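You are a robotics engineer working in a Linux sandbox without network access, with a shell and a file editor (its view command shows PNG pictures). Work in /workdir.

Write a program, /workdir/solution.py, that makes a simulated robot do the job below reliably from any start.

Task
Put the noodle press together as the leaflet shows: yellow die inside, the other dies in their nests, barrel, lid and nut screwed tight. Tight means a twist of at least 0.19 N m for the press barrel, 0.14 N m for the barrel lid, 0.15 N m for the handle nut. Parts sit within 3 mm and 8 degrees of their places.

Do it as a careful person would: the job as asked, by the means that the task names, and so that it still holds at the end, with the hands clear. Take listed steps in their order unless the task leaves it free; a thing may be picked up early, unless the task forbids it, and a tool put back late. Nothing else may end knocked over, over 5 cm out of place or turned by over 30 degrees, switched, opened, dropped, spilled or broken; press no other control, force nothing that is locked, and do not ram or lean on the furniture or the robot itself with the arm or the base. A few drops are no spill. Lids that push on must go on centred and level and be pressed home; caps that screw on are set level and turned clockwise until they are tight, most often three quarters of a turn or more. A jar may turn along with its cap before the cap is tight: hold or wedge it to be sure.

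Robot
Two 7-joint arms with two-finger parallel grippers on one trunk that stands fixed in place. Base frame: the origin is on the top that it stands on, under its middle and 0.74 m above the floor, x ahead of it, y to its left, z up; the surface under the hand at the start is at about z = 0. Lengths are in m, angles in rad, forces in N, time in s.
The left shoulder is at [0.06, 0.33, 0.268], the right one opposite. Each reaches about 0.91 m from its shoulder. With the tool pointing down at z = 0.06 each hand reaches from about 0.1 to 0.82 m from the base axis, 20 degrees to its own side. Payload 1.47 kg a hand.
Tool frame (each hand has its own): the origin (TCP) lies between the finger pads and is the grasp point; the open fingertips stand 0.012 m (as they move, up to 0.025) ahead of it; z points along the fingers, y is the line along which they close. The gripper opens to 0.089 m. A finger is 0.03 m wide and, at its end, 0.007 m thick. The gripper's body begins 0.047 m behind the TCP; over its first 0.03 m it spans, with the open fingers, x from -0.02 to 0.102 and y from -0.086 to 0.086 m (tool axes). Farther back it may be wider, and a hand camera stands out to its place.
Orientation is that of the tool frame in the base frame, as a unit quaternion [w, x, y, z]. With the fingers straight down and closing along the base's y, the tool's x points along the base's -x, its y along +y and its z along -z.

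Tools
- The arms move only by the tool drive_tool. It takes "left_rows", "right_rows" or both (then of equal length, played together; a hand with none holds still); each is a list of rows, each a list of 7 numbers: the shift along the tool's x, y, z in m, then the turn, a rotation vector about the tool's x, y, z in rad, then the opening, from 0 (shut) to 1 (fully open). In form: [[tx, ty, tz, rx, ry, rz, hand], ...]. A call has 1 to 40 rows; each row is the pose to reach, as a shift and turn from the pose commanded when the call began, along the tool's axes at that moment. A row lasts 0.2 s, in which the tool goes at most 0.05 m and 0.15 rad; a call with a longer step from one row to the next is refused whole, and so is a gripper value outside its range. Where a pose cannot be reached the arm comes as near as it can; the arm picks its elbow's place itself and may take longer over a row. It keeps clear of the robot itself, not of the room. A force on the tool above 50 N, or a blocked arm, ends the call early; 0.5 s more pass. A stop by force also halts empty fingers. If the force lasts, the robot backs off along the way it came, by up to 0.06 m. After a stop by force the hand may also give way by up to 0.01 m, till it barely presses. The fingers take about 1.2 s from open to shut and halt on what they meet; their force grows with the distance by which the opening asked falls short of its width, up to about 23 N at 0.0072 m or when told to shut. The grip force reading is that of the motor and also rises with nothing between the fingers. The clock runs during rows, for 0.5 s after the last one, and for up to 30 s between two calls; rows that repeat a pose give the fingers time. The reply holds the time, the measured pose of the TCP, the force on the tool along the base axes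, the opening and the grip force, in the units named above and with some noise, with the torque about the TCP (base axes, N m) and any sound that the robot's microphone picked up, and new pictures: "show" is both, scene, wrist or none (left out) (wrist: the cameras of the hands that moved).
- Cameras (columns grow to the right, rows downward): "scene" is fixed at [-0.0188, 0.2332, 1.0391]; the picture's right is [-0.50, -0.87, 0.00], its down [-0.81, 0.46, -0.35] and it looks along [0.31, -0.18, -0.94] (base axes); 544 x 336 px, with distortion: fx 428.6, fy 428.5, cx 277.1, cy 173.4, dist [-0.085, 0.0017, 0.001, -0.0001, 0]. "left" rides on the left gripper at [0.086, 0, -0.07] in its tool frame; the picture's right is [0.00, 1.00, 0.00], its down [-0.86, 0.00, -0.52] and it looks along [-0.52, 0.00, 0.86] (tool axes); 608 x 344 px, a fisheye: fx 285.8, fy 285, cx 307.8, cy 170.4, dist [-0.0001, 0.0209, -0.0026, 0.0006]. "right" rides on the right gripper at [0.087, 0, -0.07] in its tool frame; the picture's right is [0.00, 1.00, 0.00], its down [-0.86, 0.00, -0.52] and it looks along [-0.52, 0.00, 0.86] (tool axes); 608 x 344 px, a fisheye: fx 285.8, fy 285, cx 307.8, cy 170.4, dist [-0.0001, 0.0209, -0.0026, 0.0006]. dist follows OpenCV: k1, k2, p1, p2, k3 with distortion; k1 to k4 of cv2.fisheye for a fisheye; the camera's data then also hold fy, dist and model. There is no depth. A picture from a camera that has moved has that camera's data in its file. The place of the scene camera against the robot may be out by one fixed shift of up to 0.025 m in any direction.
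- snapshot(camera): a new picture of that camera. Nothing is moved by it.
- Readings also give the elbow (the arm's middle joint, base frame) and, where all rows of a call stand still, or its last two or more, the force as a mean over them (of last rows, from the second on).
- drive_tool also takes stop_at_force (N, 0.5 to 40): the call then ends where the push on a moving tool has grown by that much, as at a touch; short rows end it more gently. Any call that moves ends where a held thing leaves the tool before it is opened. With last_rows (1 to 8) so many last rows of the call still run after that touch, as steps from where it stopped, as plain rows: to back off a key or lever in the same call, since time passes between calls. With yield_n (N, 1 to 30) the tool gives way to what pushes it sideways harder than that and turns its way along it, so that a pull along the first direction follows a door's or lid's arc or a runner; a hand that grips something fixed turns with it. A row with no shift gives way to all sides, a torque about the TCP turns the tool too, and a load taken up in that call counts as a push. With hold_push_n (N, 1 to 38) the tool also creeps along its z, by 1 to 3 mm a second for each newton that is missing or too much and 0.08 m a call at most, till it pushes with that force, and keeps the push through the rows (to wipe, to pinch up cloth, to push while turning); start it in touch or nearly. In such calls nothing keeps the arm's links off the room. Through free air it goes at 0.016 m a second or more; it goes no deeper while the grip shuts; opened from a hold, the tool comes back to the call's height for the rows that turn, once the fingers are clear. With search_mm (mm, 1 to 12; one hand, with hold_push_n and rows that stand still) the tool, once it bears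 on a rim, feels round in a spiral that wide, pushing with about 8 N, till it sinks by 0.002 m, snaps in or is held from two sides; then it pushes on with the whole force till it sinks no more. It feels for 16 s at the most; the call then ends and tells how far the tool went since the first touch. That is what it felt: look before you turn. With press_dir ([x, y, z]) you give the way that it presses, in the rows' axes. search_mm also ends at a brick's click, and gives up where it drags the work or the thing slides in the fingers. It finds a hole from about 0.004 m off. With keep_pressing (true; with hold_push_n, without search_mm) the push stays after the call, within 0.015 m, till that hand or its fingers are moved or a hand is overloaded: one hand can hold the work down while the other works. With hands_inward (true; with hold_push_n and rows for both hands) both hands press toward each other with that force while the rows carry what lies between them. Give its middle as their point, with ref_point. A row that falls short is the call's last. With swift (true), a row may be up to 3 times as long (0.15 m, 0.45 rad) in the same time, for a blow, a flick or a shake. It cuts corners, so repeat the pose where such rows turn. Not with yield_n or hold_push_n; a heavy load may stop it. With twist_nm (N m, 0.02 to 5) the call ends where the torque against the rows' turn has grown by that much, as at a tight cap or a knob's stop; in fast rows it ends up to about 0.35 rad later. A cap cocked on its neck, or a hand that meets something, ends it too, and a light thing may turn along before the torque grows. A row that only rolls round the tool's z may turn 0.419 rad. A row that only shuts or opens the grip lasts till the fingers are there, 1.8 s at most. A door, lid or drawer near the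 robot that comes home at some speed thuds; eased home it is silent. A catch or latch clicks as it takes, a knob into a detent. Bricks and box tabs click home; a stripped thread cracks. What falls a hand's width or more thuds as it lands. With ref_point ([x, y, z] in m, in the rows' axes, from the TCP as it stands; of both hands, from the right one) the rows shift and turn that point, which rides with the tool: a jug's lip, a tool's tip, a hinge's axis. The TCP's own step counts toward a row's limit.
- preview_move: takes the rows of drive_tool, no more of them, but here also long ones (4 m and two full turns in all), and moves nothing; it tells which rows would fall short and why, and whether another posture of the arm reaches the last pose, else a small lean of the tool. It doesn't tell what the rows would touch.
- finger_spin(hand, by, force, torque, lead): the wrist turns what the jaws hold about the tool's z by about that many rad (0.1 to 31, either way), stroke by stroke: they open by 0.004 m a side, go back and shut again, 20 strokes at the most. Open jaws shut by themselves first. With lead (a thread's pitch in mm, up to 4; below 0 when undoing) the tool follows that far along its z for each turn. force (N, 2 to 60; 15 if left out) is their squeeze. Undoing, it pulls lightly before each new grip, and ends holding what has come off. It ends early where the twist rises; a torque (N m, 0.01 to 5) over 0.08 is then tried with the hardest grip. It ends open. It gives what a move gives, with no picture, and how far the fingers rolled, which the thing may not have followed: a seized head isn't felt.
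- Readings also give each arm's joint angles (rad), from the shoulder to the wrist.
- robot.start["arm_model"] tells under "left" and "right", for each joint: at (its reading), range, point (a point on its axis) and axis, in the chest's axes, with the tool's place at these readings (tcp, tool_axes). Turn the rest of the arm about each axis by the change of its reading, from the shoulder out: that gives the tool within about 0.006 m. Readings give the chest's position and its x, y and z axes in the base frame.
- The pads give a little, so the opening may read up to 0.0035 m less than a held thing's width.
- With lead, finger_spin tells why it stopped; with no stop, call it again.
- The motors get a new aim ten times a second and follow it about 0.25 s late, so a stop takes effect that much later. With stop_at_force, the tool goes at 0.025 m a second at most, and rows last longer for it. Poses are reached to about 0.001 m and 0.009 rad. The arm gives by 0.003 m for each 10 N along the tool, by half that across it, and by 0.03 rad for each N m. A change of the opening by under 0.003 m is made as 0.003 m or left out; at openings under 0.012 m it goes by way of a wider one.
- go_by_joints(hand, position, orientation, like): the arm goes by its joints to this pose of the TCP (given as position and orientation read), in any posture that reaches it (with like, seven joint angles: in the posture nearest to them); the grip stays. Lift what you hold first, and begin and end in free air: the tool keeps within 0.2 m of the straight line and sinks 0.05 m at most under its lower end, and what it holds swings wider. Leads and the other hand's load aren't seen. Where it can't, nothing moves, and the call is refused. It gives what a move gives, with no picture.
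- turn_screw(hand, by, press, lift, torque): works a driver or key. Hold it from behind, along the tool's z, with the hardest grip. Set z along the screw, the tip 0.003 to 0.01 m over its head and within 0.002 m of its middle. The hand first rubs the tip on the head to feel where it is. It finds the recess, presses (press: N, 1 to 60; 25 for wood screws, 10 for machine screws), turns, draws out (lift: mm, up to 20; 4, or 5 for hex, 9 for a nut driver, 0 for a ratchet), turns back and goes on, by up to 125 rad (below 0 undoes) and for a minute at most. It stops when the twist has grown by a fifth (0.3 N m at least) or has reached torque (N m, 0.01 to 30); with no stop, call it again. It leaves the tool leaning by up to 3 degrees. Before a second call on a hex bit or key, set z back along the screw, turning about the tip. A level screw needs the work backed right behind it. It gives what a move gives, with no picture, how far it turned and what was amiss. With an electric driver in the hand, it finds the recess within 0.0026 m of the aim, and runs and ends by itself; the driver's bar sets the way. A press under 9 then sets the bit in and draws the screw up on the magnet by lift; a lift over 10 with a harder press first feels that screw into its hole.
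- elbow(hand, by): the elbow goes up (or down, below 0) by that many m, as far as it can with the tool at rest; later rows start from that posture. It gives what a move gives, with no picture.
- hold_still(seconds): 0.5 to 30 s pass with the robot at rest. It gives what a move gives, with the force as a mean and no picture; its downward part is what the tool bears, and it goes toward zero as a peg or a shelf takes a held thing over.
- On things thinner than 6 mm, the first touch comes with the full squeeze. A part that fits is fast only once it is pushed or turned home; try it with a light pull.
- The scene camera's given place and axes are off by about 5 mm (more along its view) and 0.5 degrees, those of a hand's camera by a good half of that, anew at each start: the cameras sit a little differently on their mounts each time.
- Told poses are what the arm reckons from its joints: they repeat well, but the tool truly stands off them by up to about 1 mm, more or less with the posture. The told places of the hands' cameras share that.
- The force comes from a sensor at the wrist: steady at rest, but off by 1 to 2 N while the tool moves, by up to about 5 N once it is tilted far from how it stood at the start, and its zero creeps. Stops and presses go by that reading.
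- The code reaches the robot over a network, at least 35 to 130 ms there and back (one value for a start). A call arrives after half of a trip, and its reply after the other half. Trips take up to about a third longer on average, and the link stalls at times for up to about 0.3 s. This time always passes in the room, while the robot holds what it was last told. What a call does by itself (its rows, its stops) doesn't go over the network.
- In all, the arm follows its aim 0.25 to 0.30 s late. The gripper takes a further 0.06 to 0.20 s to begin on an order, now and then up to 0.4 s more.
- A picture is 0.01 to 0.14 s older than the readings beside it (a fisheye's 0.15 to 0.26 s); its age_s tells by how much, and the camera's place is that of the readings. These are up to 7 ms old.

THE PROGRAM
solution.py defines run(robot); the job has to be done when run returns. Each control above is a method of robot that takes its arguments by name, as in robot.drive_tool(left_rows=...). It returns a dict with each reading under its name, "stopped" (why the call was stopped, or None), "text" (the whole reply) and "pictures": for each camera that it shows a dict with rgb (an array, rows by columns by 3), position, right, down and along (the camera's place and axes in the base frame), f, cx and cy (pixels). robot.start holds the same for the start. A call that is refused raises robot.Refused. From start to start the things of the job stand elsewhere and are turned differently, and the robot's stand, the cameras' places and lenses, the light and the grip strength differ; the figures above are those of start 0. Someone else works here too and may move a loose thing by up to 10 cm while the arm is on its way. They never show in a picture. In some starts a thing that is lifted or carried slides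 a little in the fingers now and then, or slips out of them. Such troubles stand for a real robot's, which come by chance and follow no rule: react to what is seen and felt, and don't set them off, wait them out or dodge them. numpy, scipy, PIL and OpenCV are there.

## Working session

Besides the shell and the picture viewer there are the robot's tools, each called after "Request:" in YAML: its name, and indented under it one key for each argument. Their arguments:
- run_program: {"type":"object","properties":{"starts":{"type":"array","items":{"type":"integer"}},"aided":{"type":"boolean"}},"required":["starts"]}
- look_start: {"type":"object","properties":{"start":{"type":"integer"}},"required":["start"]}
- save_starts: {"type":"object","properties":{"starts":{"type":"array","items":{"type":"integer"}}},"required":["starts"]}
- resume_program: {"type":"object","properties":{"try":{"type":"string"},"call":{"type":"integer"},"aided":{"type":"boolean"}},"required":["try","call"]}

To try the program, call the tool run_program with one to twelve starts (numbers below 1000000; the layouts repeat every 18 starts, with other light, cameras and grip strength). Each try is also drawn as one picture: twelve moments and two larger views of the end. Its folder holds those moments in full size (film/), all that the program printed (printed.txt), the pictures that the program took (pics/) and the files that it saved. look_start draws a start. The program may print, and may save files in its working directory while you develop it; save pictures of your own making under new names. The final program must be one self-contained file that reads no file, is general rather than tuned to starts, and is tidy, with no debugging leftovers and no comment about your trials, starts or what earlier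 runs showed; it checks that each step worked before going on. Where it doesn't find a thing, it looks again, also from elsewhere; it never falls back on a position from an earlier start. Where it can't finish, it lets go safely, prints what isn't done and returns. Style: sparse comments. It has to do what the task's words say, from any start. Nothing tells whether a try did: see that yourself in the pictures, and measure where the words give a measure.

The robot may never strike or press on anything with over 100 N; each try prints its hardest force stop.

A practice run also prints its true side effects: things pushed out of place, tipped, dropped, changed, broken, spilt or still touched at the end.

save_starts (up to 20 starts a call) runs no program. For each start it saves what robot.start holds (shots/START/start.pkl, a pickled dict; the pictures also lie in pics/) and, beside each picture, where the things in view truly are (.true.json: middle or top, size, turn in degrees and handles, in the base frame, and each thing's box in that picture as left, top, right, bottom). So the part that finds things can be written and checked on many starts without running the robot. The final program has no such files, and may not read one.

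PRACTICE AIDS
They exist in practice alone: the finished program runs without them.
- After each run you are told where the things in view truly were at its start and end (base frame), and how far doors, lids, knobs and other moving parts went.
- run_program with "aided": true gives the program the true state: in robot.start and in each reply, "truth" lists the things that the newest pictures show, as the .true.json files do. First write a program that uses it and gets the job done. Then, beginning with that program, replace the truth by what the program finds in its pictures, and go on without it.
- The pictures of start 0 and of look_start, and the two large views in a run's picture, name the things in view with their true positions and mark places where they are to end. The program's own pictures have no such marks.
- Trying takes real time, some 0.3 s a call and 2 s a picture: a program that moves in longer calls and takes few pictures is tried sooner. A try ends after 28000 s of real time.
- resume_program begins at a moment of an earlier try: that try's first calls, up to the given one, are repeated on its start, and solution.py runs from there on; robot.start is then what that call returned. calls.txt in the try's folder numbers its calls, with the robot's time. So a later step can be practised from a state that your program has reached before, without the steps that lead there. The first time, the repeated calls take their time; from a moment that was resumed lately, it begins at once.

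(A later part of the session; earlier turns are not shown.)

Request:
run_program:
  starts: [0,2,3,4,5,6]
  aided: true

```text
start 0: the program ran to its end; ended at 1612 s after 592 calls; force stops 0; side effects: none; picture: runs/030_start0/film.png
truly, at the start (base frame, m): press stand middle [0.276, 0.064, 0.04], turned -133.0 degrees; thin noodle die middle [0.057, 0.157, 0.005], turned 178.0 degrees; flat noodle die middle [0.369, 0.261, 0.005], turned 116.0 degrees; thick noodle die middle [0.282, 0.278, 0.005], turned -124.0 degrees; wide noodle die middle [0.234, 0.434, 0.005], turned 2.0 degrees; die holder middle [0.479, 0.348, 0.015], turned -105.0 degrees; barrel gasket middle [0.332, 0.397, 0.017], turned -83.0 degrees; press plunger middle [0.219, -0.152, 0.066], turned 110.0 degrees; buffer ring middle [0.067, 0.068, 0.006], turned -14.0 degrees; press handle middle [0.353, -0.167, 0.008], turned 106.0 degrees; press barrel middle [0.229, -0.331, 0.028], turned 21.0 degrees; barrel lid middle [0.225, -0.446, 0.009], turned 164.0 degrees; handle nut middle [0.116, -0.126, 0.009], turned 63.0 degrees; leaflet middle [0.538, 0.001, 0.133], turned -93.0 degrees; wooden rest middle [0.332, 0.397, 0.007], turned -83.0 degrees
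truly, at the end (base frame, m): press stand middle [0.276, 0.064, 0.04], turned -133.0 degrees; flat noodle die middle [0.283, 0.144, 0.015], turned 119.0 degrees; thick noodle die middle [0.24, 0.097, 0.015], turned 165.0 degrees; wide noodle die middle [0.197, 0.05, 0.015], turned -128.0 degrees; die holder middle [0.303, 0.038, 0.079], turned 48.0 degrees; buffer ring middle [0.303, 0.038, 0.177], turned 24.0 degrees; press handle middle [0.302, 0.038, 0.195], turned -133.0 degrees; press barrel middle [0.303, 0.038, 0.126], turned 130.0 degrees; barrel lid middle [0.303, 0.038, 0.162], turned -81.0 degrees; handle nut middle [0.302, 0.038, 0.211], turned -25.0 degrees
the lid is not where it was

start 2: the program ran to its end; ended at 1552 s after 735 calls; force stops 0; side effects: none; picture: runs/030_start2/film.png
truly, at the start (base frame, m): press stand middle [0.247, -0.212, 0.04], turned 93.0 degrees; thin noodle die middle [0.287, 0.189, 0.005], turned -58.0 degrees; flat noodle die middle [0.44, -0.173, 0.005], turned -7.0 degrees; thick noodle die middle [0.232, 0.312, 0.005], turned 70.0 degrees; wide noodle die middle [0.408, -0.068, 0.005], turned 95.0 degrees; die holder middle [0.39, 0.054, 0.015], turned 114.0 degrees; barrel gasket middle [0.488, 0.109, 0.017], turned -86.0 degrees; press plunger middle [0.124, -0.434, 0.066], turned -27.0 degrees; buffer ring middle [0.476, -0.484, 0.006], turned -125.0 degrees; press handle middle [0.368, -0.424, 0.008], turned 31.0 degrees; press barrel middle [0.445, -0.26, 0.028], turned 96.0 degrees; barrel lid middle [0.235, 0.0, 0.009], turned -83.0 degrees; handle nut middle [0.487, -0.409, 0.009], turned -74.0 degrees; wooden rest middle [0.488, 0.109, 0.007], turned -86.0 degrees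; leaflet middle [0.649, -0.096, 0.133], turned -92.0 degrees
truly, at the end (base frame, m): press stand middle [0.247, -0.212, 0.04], turned 93.0 degrees; thin noodle die middle [0.209, -0.214, 0.077], turned 138.0 degrees; flat noodle die middle [0.299, -0.273, 0.015], turned -67.0 degrees; thick noodle die middle [0.295, -0.209, 0.015], turned -61.0 degrees; wide noodle die middle [0.292, -0.146, 0.015], turned -47.0 degrees; die holder middle [0.21, -0.215, 0.079], turned 92.0 degrees; barrel gasket middle [0.211, -0.215, 0.084], turned -21.0 degrees; press plunger middle [0.124, -0.434, 0.066], turned -27.0 degrees; buffer ring middle [0.476, -0.484, 0.006], turned -125.0 degrees; press handle middle [0.368, -0.424, 0.008], turned 31.0 degrees; press barrel middle [0.43, -0.18, 0.04], turned 45.0 degrees; barrel lid middle [0.235, 0.0, 0.009], turned -83.0 degrees; handle nut middle [0.487, -0.409, 0.009], turned -74.0 degrees
the blue die is not where it was
the barrel is not where it was
the barrel is not to be seen
the barrel is not where it was
the barrel is not to be seen
the barrel is not to be seen
the barrel is not to be seen
not done: the barrel is not in its place

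start 3: the program ran to its end; ended at 1276 s after 551 calls; force stops 0; side effects: none; picture: runs/030_start3/film.png
truly, at the start (base frame, m): press stand middle [0.352, 0.105, 0.04], turned -162.0 degrees; thin noodle die middle [0.328, 0.278, 0.005], turned -120.0 degrees; flat noodle die middle [0.162, 0.052, 0.005], turned -161.0 degrees; thick noodle die middle [0.178, 0.294, 0.005], turned 81.0 degrees; wide noodle die middle [0.482, 0.31, 0.005], turned -83.0 degrees; die holder middle [0.445, 0.458, 0.015], turned -175.0 degrees; barrel gasket middle [0.269, 0.398, 0.017], turned -63.0 degrees; press plunger middle [0.158, -0.295, 0.066], turned -62.0 degrees; buffer ring middle [0.389, -0.364, 0.006], turned 45.0 degrees; press handle middle [0.53, -0.384, 0.008], turned -153.0 degrees; press barrel middle [0.259, -0.186, 0.028], turned 68.0 degrees; barrel lid middle [0.156, -0.202, 0.009], turned -68.0 degrees; handle nut middle [0.381, -0.249, 0.009], turned 154.0 degrees; leaflet middle [0.596, 0.019, 0.133], turned -91.0 degrees; wooden rest middle [0.269, 0.398, 0.007], turned -63.0 degrees
truly, at the end (base frame, m): press stand middle [0.352, 0.105, 0.04], turned -162.0 degrees; flat noodle die middle [0.398, 0.172, 0.015], turned 145.0 degrees; thick noodle die middle [0.336, 0.152, 0.015], turned 144.0 degrees; wide noodle die middle [0.276, 0.133, 0.015], turned 154.0 degrees; die holder middle [0.363, 0.07, 0.079], turned 19.0 degrees; press plunger middle [0.158, -0.295, 0.066], turned -62.0 degrees; press barrel middle [0.363, 0.07, 0.126], turned 132.0 degrees; barrel lid middle [0.156, -0.202, 0.009], turned -68.0 degrees; handle nut middle [0.381, -0.249, 0.009], turned 154.0 degrees
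the fingers did not close on the gasket
the fingers did not close on the gasket
the fingers did not close on the gasket
the fingers met something on the way to the gasket
solution.py:569: RuntimeWarning: invalid value encountered in divide
  return inside / inside.sum() - around / around.sum(), edges / norm(edges).sum()
the fingers did not close on the gasket
the plunger is not where it was
the plunger is not where it was
the plunger is not where it was
the plunger is not where it was
the plunger is not where it was
the plunger is not where it was
not done: the plunger is not in its place

start 4: the program ran to its end; ended at 1446 s after 511 calls; force stops 0; side effects: none; picture: runs/030_start4/film.png
truly, at the start (base frame, m): press stand middle [0.257, -0.144, 0.04], turned -19.0 degrees; thin noodle die middle [0.246, 0.265, 0.005], turned 47.0 degrees; flat noodle die middle [0.447, -0.089, 0.005], turned 145.0 degrees; thick noodle die middle [0.188, 0.066, 0.005], turned -106.0 degrees; wide noodle die middle [0.486, 0.003, 0.005], turned 140.0 degrees; die holder middle [0.301, 0.067, 0.015], turned 175.0 degrees; barrel gasket middle [0.35, 0.252, 0.017], turned -93.0 degrees; press plunger middle [0.243, -0.562, 0.066], turned 165.0 degrees; buffer ring middle [0.35, -0.419, 0.006], turned -38.0 degrees; press handle middle [0.472, -0.495, 0.008], turned 94.0 degrees; press barrel middle [0.356, -0.51, 0.028], turned -135.0 degrees; barrel lid middle [0.188, -0.32, 0.009], turned 51.0 degrees; handle nut middle [0.305, -0.305, 0.009], turned 60.0 degrees; leaflet middle [0.652, -0.212, 0.133], turned -93.0 degrees; wooden rest middle [0.35, 0.252, 0.007], turned -93.0 degrees
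truly, at the end (base frame, m): press stand middle [0.257, -0.144, 0.04], turned -19.0 degrees; flat noodle die middle [0.181, -0.17, 0.015], turned 35.0 degrees; thick noodle die middle [0.241, -0.189, 0.015], turned -80.0 degrees; wide noodle die middle [0.302, -0.211, 0.015], turned 71.0 degrees; die holder middle [0.268, -0.108, 0.079], turned -18.0 degrees; buffer ring middle [0.269, -0.108, 0.177], turned 56.0 degrees; press handle middle [0.269, -0.108, 0.195], turned -20.0 degrees; press barrel middle [0.268, -0.108, 0.126], turned 132.0 degrees; barrel lid middle [0.268, -0.108, 0.162], turned -45.0 degrees; handle nut middle [0.269, -0.108, 0.211], turned -33.0 degrees

start 5: the program ran to its end; ended at 1598 s after 577 calls; force stops 0; side effects: none; picture: runs/030_start5/film.png
truly, at the start (base frame, m): press stand middle [0.332, 0.057, 0.04], turned 174.0 degrees; thin noodle die middle [0.514, 0.279, 0.005], turned 145.0 degrees; flat noodle die middle [0.163, -0.037, 0.005], turned 54.0 degrees; thick noodle die middle [0.397, 0.229, 0.005], turned -102.0 degrees; wide noodle die middle [0.128, 0.139, 0.005], turned 69.0 degrees; die holder middle [0.173, 0.39, 0.015], turned 11.0 degrees; barrel gasket middle [0.418, 0.406, 0.017], turned -94.0 degrees; press plunger middle [0.112, -0.151, 0.066], turned -83.0 degrees; buffer ring middle [0.25, -0.41, 0.006], turned 111.0 degrees; press handle middle [0.417, -0.265, 0.008], turned -46.0 degrees; press barrel middle [0.3, -0.168, 0.028], turned 67.0 degrees; barrel lid middle [0.184, -0.326, 0.009], turned -57.0 degrees; handle nut middle [0.306, -0.279, 0.009], turned -53.0 degrees; leaflet middle [0.608, -0.004, 0.133], turned -89.0 degrees; wooden rest middle [0.418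, 0.406, 0.007], turned -94.0 degrees
truly, at the end (base frame, m): press stand middle [0.332, 0.057, 0.04], turned 174.0 degrees; flat noodle die middle [0.402, 0.099, 0.015], turned -41.0 degrees; thick noodle die middle [0.338, 0.106, 0.015], turned -114.0 degrees; wide noodle die middle [0.274, 0.112, 0.015], turned 81.0 degrees; die holder middle [0.328, 0.022, 0.079], turned -6.0 degrees; buffer ring middle [0.328, 0.022, 0.177], turned -175.0 degrees; press handle middle [0.328, 0.022, 0.195], turned 176.0 degrees; press barrel middle [0.328, 0.022, 0.126], turned -131.0 degrees; barrel lid middle [0.328, 0.022, 0.162], turned 6.0 degrees; handle nut middle [0.328, 0.022, 0.211], turned -120.0 degrees

start 6: the program ran to its end; ended at 1422 s after 504 calls; force stops 0; side effects: none; picture: runs/030_start6/film.png
truly, at the start (base frame, m): press stand middle [0.407, -0.14, 0.04], turned -17.0 degrees; thin noodle die middle [0.368, 0.118, 0.005], turned -178.0 degrees; flat noodle die middle [0.597, 0.255, 0.005], turned 61.0 degrees; thick noodle die middle [0.299, 0.04, 0.005], turned 95.0 degrees; wide noodle die middle [0.374, 0.206, 0.005], turned 52.0 degrees; die holder middle [0.19, 0.117, 0.015], turned 1.0 degrees; barrel gasket middle [0.343, 0.354, 0.017], turned -127.0 degrees; press plunger middle [0.497, -0.398, 0.066], turned 5.0 degrees; buffer ring middle [0.21, -0.191, 0.006], turned -177.0 degrees; press handle middle [0.219, -0.448, 0.008], turned -57.0 degrees; press barrel middle [0.197, -0.12, 0.028], turned 0.0 degrees; barrel lid middle [0.191, -0.267, 0.009], turned 24.0 degrees; handle nut middle [0.41, -0.388, 0.009], turned -13.0 degrees; leaflet middle [0.653, -0.091, 0.133], turned -87.0 degrees
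truly, at the end (base frame, m): press stand middle [0.407, -0.14, 0.04], turned -17.0 degrees; flat noodle die middle [0.331, -0.167, 0.015], turned -45.0 degrees; thick noodle die middle [0.392, -0.186, 0.015], turned 145.0 degrees; wide noodle die middle [0.453, -0.205, 0.015], turned -31.0 degrees; die holder middle [0.418, -0.104, 0.079], turned -19.0 degrees; buffer ring middle [0.418, -0.104, 0.177], turned -35.0 degrees; press handle middle [0.419, -0.104, 0.195], turned -16.0 degrees; press barrel middle [0.418, -0.104, 0.126], turned -139.0 degrees; barrel lid middle [0.418, -0.104, 0.162], turned -160.0 degrees; handle nut middle [0.419, -0.104, 0.211], turned 132.0 degrees
```

```bash
cd /workdir; wc -l src/*.py dev/*.py; ls runs | tail -20
```

```text
  163 src/a_geom.py
  147 src/b_arm.py
  225 src/c_vision.py
  145 src/c_wfind.py
  283 src/d_rig.py
  137 src/e_scene.py
  368 src/f_job.py
   34 src/z_dev.py
   53 dev/main.py
    7 dev/wall.py
 1562 total
027_start11
027_start13
028_start1
028_start11
028_start12
028_start13
029_start0
029_start2
029_start3
029_start4
029_start5
029_start6
029_start7
029_start8
030_start0
030_start2
030_start3
030_start4
030_start5
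030_start6
```

```bash
cd /workdir; cat src/a_geom.py src/b_arm.py
```

```text
"""Put the noodle press together with two arms, guided by the hand cameras and by touch."""
import itertools

import cv2
import numpy as np
from scipy.optimize import linear_sum_assignment
from scipy.sparse.csgraph import dijkstra
from scipy.spatial import Delaunay
from scipy.spatial.transform import Rotation

PI = np.pi
HANDS = ("left", "right")


class Trouble(Exception):
    """A step did not work."""


# ---------------------------------------------------------------- poses (4 x 4 matrices)

def pose(x=0.0, y=0.0, z=0.0, yaw=0.0, pitch=0.0, roll=0.0):
    T = np.eye(4)
    T[:3, :3] = Rotation.from_euler("ZYX", [yaw, pitch, roll]).as_matrix()
    T[:3, 3] = x, y, z
    return T


def from_vector(v):
    T = np.eye(4)
    T[:3, :3] = Rotation.from_rotvec(v[3:]).as_matrix()
    T[:3, 3] = v[:3]
    return T


def to_vector(T):
    return np.r_[T[:3, 3], Rotation.from_matrix(T[:3, :3]).as_rotvec()]


def inverse(T):
    return np.linalg.inv(T)


def carry(T, points):
    return points @ np.swapaxes(T[..., :3, :3], -1, -2) + T[..., None, :3, 3]


def shifted(T, shift):
    T = T.copy()
    T[..., :3, 3] += shift
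    return T


def raised(T, height):
    return shifted(T, (0, 0, height))


def downward(point, heading, lean=0.0):
    """Tool pointing down with its camera looking along `heading`; lean tips the fingers back."""
    return pose(*point, heading) @ np.diag([-1.0, 1, -1, 1]) @ pose(pitch=lean)


def yaw_of(T):
    return np.arctan2(T[1, 0], T[0, 0])


def tilt_of(T):
    return np.arccos(np.clip(T[2, 2], -1, 1))


def wrap(angle, period=2 * PI):
    return (angle + period / 2) % period - period / 2


def aligned(T, like, period):
    """T turned about its own z by whole periods (with 0, freely), as near as it gets to `like`."""
    turn = yaw_of(inverse(T) @ like)
    return T @ pose(yaw=turn - wrap(turn, period) if period else turn)


def norm(v):
    return np.sqrt((np.asarray(v) ** 2).sum(-1))


def turns(count):
    return np.arange(count) * 2 * PI / count


# ---------------------------------------------------------------- shapes

class Solid:
    """A box, or with a radius a cylinder or tube about its z."""

    def __init__(self, frame, half, radius=0.0, bore=0.0):
        self.frame, self.half, self.radius, self.bore = frame, np.array(half), radius, bore

    def moved(self, T):
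        return Solid(T @ self.frame, self.half, self.radius, self.bore)

    def balls(self, spacing=0.014):
        """Spheres (x, y, z, r) that fill the solid."""
        half = self.half + (self.radius, self.radius, 0)
        r = half.min()
        counts = np.ceil(2 * (half - r) / max(spacing, r) - 1e-6).astype(int) + 1
        grid = np.array(list(itertools.product(*map(np.linspace, r - half, half - r, counts))))
        if self.radius:
            grid[:, :2] *= np.minimum(1, (self.radius - r) / (norm(grid[:, :2]) + 1e-9))[:, None]
        return np.c_[carry(self.frame, grid), np.full(len(grid), r)]


def box(x, y, z):
    """From (low, high) along each axis, in mm; a lone number stands for plus and minus."""
    low, high = np.array([(-a, a) if np.isscalar(a) else a for a in (x, y, z)]).T / 1000
    return Solid(pose(*(low + high) / 2), (high - low) / 2)


def disc(radius, low, high, bore=0.0, x=0.0, y=0.0):
    """In mm."""
    return Solid(pose(x / 1000, y / 1000, (low + high) / 2000), (0, 0, (high - low) / 2000), radius / 1000, bore / 1000)


def placed(shape, T):
    return [solid.moved(T) for solid in shape]


def balls_of(shape):
    return np.vstack([solid.balls() for solid in shape])


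def distance(solids, points):
    """From each point to the nearest solid; below zero inside one."""
    flat = points.reshape(-1, 3)
    nearest = np.full(len(flat), np.inf)
    for solid in solids:
        out = np.abs((flat - solid.frame[:3, 3]) @ solid.frame[:3, :3]) - solid.half
        side = np.hypot(out[:, 0], out[:, 1]) - solid.radius if solid.radius else out[:, :2].max(1)
        gap = np.hypot(np.maximum(side, 0), np.maximum(out[:, 2], 0)) + np.minimum(np.maximum(side, out[:, 2]), 0)
        nearest = np.minimum(nearest, gap)
    return nearest.reshape(points.shape[:-1])


# Each thing has its origin in the middle of its foot, and z up as it stands in the press.
DIES = ("green die", "orange die", "blue die", "yellow die")
RING_Y, NEST_Y, NEST_PITCH = 37.0, -48.0, 65.5
BOARD = pose(0, -0.095, 0, roll=np.radians(62))
SHAPES = {
    "stand": [box(101.8, 84.8, (0, 10)), disc(41, 69.3, 70, 25.6, y=RING_Y)]
    + [box(x, (RING_Y - 11.2, RING_Y + 11.2), (69.3, 70)) for x in ((-72.4, -39), (39, 72.4))]
    + [disc(7.5, 10, 69.3, x=x, y=RING_Y) for x in (-62, 62)]
    + [disc(2.5, 70, 78.7, x=x, y=RING_Y + y) for x in (-36, 36) for y in (-11, 11)],
    **{name: [disc(25.5, 0.8, 8.2)] for name in DIES},
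    "holder": [disc(29.45, 6.5, 29.7, 26.55), disc(25, 0, 8, 19.5)] + [box(x, 6, (6.5, 13)) for x in ((-40, -29), (29, 40))],
    "rest": [box(35.5, 35.5, (0, 2))] + [box(x, 35, (2, 14)) for x in ((-14, -8.2), (8.2, 14))],
    "gasket": [disc(25.7, 0.5, 4.5, 22.8)],
    "barrel": [disc(25.5, 0, 10.5), disc(27.4, 10.5, 43.3), disc(25.5, 43.3, 69.5), disc(25.5, 69.5, 80), disc(22.5, 0, 80)],
    "plunger": [disc(22.2, 0.5, 9.7), disc(6, 9.7, 104.3), box(4, 4, (104.3, 121)), disc(3, 121, 131.5)],
    "lid": [disc(29.1, 0.4, 17.7, 6.3)],
    "buffer ring": [disc(13.95, 1, 11, 6.5)],
    "handle": [box(59.8, 12, (0, 16)), box(4.5, 4.5, (16, 16.01))],
    "nut": [disc(12.6, 0.7, 16.3)],
    "leaflet": placed([box(210, (0, 297), (-1, 0))], BOARD),
}
BEHIND_LEAFLET = [box(3000, (97, 3000), (-800, 2000)), box(210, (-90, 97), (0, 8)), box(210, (-45, 97), (0, 90)),
                  box(210, (0, 97), (0, 175))]


# ---------------------------------------------------------------- the robot's body

MAX_WIDTH = 0.0888


def reach_of_tips(width):
    """How far the fingertips stand ahead of the TCP; they swing on 55 mm links."""
    return np.sqrt(0.055 ** 2 - (width / 2 - 0.0089) ** 2) - 0.03


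def finger_shape(width):
    w, t = 500 * width, 1000 * reach_of_tips(width)
    one = [box(15, (w, w + 7), (t - 11, t)), box(15, (w, w + 12.5), (t - 42, t - 11)),
           box(12, (w - 2, w + 24), (t - 62, t - 42))]
    return one + placed(one, pose(yaw=PI))


def hand_balls(width):
    """Spheres (x, y, z, r) in the tool frame, with the room that they are to keep."""
    fingers = balls_of(finger_shape(width)) + (0, 0, 0, 0.001)
    knuckle = 0.044 + 0.4 * width, -0.042 - 0.3 * width
    body = [(0, side * knuckle[0], knuckle[1], 0.014) for side in (-1, 1)]
    body += [(0, y, z, r) for y in (-0.03, 0, 0.03) for z, r in ((-0.068, 0.03), (-0.1, 0.036), (-0.135, 0.04))]
    body += [(0, 0, -0.175, 0.046), (-0.04, 0, -0.102, 0.032), (0.06, 0, -0.108, 0.014), (0.093, 0, -0.083, 0.027)]
    return np.vstack([fingers, body])


MAST = np.array([(0, 0, 0.02, 0.055)] + [(x, 0, 0.092, 0.035) for x in (-0.09, -0.045, 0, 0.045)]
                + [(0.02 - z / 4, 0, z, 0.032) for z in np.arange(0.13, 1.0, 0.04)])


def rodrigues(axis, angle):
    K = np.cross(np.eye(3), axis)
    return np.eye(3) + np.sin(angle)[:, None, None] * K + (1 - np.cos(angle))[:, None, None] * (K @ K)


class Arm:
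    """Kinematics of one arm; postures come in batches, a row each."""

    def __init__(self, model, chest):
        self.zero = np.array(model["at"])
        self.low, self.high = np.array(model["range"]).T
        self.points = np.array(model["point"]) + chest
        self.axes = np.array(model["axis"]) / norm(model["axis"])[:, None]
        self.tool = pose(*np.array(model["tcp"]) + chest)
        self.tool[:3, :3] = Rotation.from_matrix(np.array(model["tool_axes"]).T).as_matrix()
        self.base, self.roll_sense = self.points[0, :2], np.sign(self.axes[6] @ self.tool[:3, 2])
        self.random = np.random.default_rng(0)
        self.column = np.array([(*self.base, z, 0.05) for z in np.arange(0.04, 0.25, 0.03)] + [(*self.base, -0.015, 0.07)])

    def forward(self, q):
        """Tool poses, and a point on and the direction of each joint's axis."""
        R, t = np.tile(np.eye(3), (len(q), 1, 1)), np.zeros((len(q), 3))
        points, axes = [], []
        for point, axis, angle in zip(self.points, self.axes, (q - self.zero).T):
            points.append(R @ point + t)
            axes.append(R @ axis)
            R = R @ rodrigues(axis, angle)
            t = points[-1] - R @ point
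        T = np.tile(np.eye(4), (len(q), 1, 1))
        T[:, :3, :3], T[:, :3, 3] = R, t
        return T @ self.tool, np.stack(points, 1), np.stack(axes, 1)

    def follow(self, goals, q, steps=4):
        """Postures for the goal poses by the least joint motion, and whether they get there."""
        for step in range(steps + 1):
            T, points, axes = self.forward(q)
            shift = goals[:, :3, 3] - T[:, :3, 3]
            turn = Rotation.from_matrix(goals[:, :3, :3] @ T[:, :3, :3].transpose(0, 2, 1)).as_rotvec()
            if step == steps:
                return q, (norm(shift) < 3e-4) & (norm(turn) < 2e-3)
            J = np.concatenate([np.cross(axes, T[:, None, :3, 3] - points), 0.3 * axes], 2)
            error = np.c_[shift, 0.3 * turn][..., None]
            change = (J @ np.linalg.solve(J.transpose(0, 2, 1) @ J + 1e-4 * np.eye(6), error))[..., 0]
            q = q + change / np.maximum(1, np.abs(change).max(1, keepdims=True) / 0.5)

    def postures(self, goals, tries=1):
        """`tries` postures for each goal, the plainest first, and whether they reach it."""
        goals = np.repeat(goals, tries, 0)
        number = np.arange(len(goals)) % tries
        wrist = goals[:, :2, 3] - 0.2 * goals[:, :2, 2] - self.base
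        span = np.clip(norm(wrist), 0.2, 0.65)
        azimuth = np.arctan2(wrist[:, 1], wrist[:, 0]) * self.axes[0, 2]
        swing, zero = 0.6 * ((number + 1) // 2) * (-1) ** number, 0 * span
        q = np.c_[azimuth + swing, 2.5 * span - 0.9, -swing, 3.3 - 3 * span, zero, zero + 0.8, zero]
        q[number > 4] = self.random.uniform(self.low, self.high, q[number > 4].shape)
        x_axis = (goals[:, None, :3, 0] @ self.forward(q)[0][:, :3, :3])[:, 0]
        q[:, 6] += np.arctan2(x_axis[:, 1], x_axis[:, 0]) * self.roll_sense
        for _ in range(8):
            q[:, 1::2] = np.clip(q[:, 1::2], self.low[1::2] + 0.2, self.high[1::2] - 0.2)
            q, there = self.follow(goals, q)
        q[:, ::2] = wrap(q[:, ::2])
        return q, there

    def folded(self, bearings, radius, height, roll):
        """Postures with the tool pointing down at this distance from the base, and the last joint at `roll`."""
        q = self.postures(np.array([pose(*self.base, height, a) @ downward((radius, 0, 0), 0) for a in bearings]))[0]
        q[:, 6] = roll
        return q

    def waypoints(self, ends, count):
        """Postures to pass between two ends: straight over them, or about `count` at random and some folded ones."""
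        ways = self.random.uniform((-0.7, -0.7, 1), (0.7, 0.7, 1), (count // 15, 3)) if count else np.array([(0, 0, 1)])
        q, found = np.repeat(ends, len(ways), 0), []
        tools = self.forward(q)[0]
        for height in np.arange(0.05, 0.36, 0.08 if count else 0.05):
            q, there = self.follow(shifted(tools, height * np.tile(ways, (2, 1))), q, 8)
            found.append(q[there])
        if count:
            points = self.random.uniform((0.1, -0.35, 0.2), (0.5, 0.35, 0.5), (count, 3)) + (0, self.base[1], 0)
            q, there = self.postures(np.array([downward(p, 0) for p in points]), 3)
            q[:, 6] = self.random.uniform(-2.9, 2.9, len(q))
            found += [q[there]] + [self.folded(turns(10) + self.random.random(), 0.15, 0.46, roll) for roll in (-2.4, 2.4)]
        q = np.vstack(found)
        return q[self.slack(q) > 0.06]

    def slack(self, q):
        return np.minimum(q - self.low, self.high - q).min(-1)

    def balls(self, q, load):
        """Spheres of the upper arm, of the forearm, and of the wrist with `load` (tool frame)."""
        T, P, A = self.forward(q)
        shoulder, top, elbow, wrist, flange = P[:, 1], P[:, 2], P[:, 3], P[:, 4], P[:, 6]
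        root = wrist - A[:, 4] * ((wrist - elbow) * A[:, 4]).sum(1, keepdims=True)
        head = flange - A[:, 6] * ((flange - wrist) * A[:, 6]).sum(1, keepdims=True)

        def chain(a, b, count, radius):
            return np.stack([np.c_[a + (b - a) * k, np.full(len(q), radius)] for k in np.linspace(0, 1, count)], 1)

        def across(centre, axis, half, radius):
            return chain(centre - half * axis, centre + half * axis, 3, radius)

        upper = [across(shoulder + k * (top - shoulder), A[:, 1], 0.065, 0.052) for k in (0, 0.2, 0.4)]
        upper += [chain(shoulder + 0.6 * (top - shoulder), top, 3, 0.056)]
        fore = [across(elbow, A[:, 3], 0.05, 0.052), across(root, A[:, 3], 0.04, 0.052), chain(root, wrist, 8, 0.054)]
        hand = [across(wrist, A[:, 5], 0.035, 0.05), chain(head, head + 0.03 * T[:, :3, 2], 2, 0.048),
                np.dstack([carry(T, load[:, :3]), np.tile(load[:, 3], (len(q), 1))])]
        return [np.concatenate(part, 1) for part in (upper, fore, hand)]


def ball_gap(a, b):
    """The least gap between two sets of spheres, for each posture."""
    square = (a[..., :3] ** 2).sum(-1)[..., None] + (b[..., :3] ** 2).sum(-1)[..., None, :]
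    span = np.sqrt(np.maximum(square - 2 * a[..., :3] @ np.swapaxes(b[..., :3], -1, -2), 0))
    return (span - a[..., 3, None] - b[..., None, :, 3]).min((-1, -2))
```

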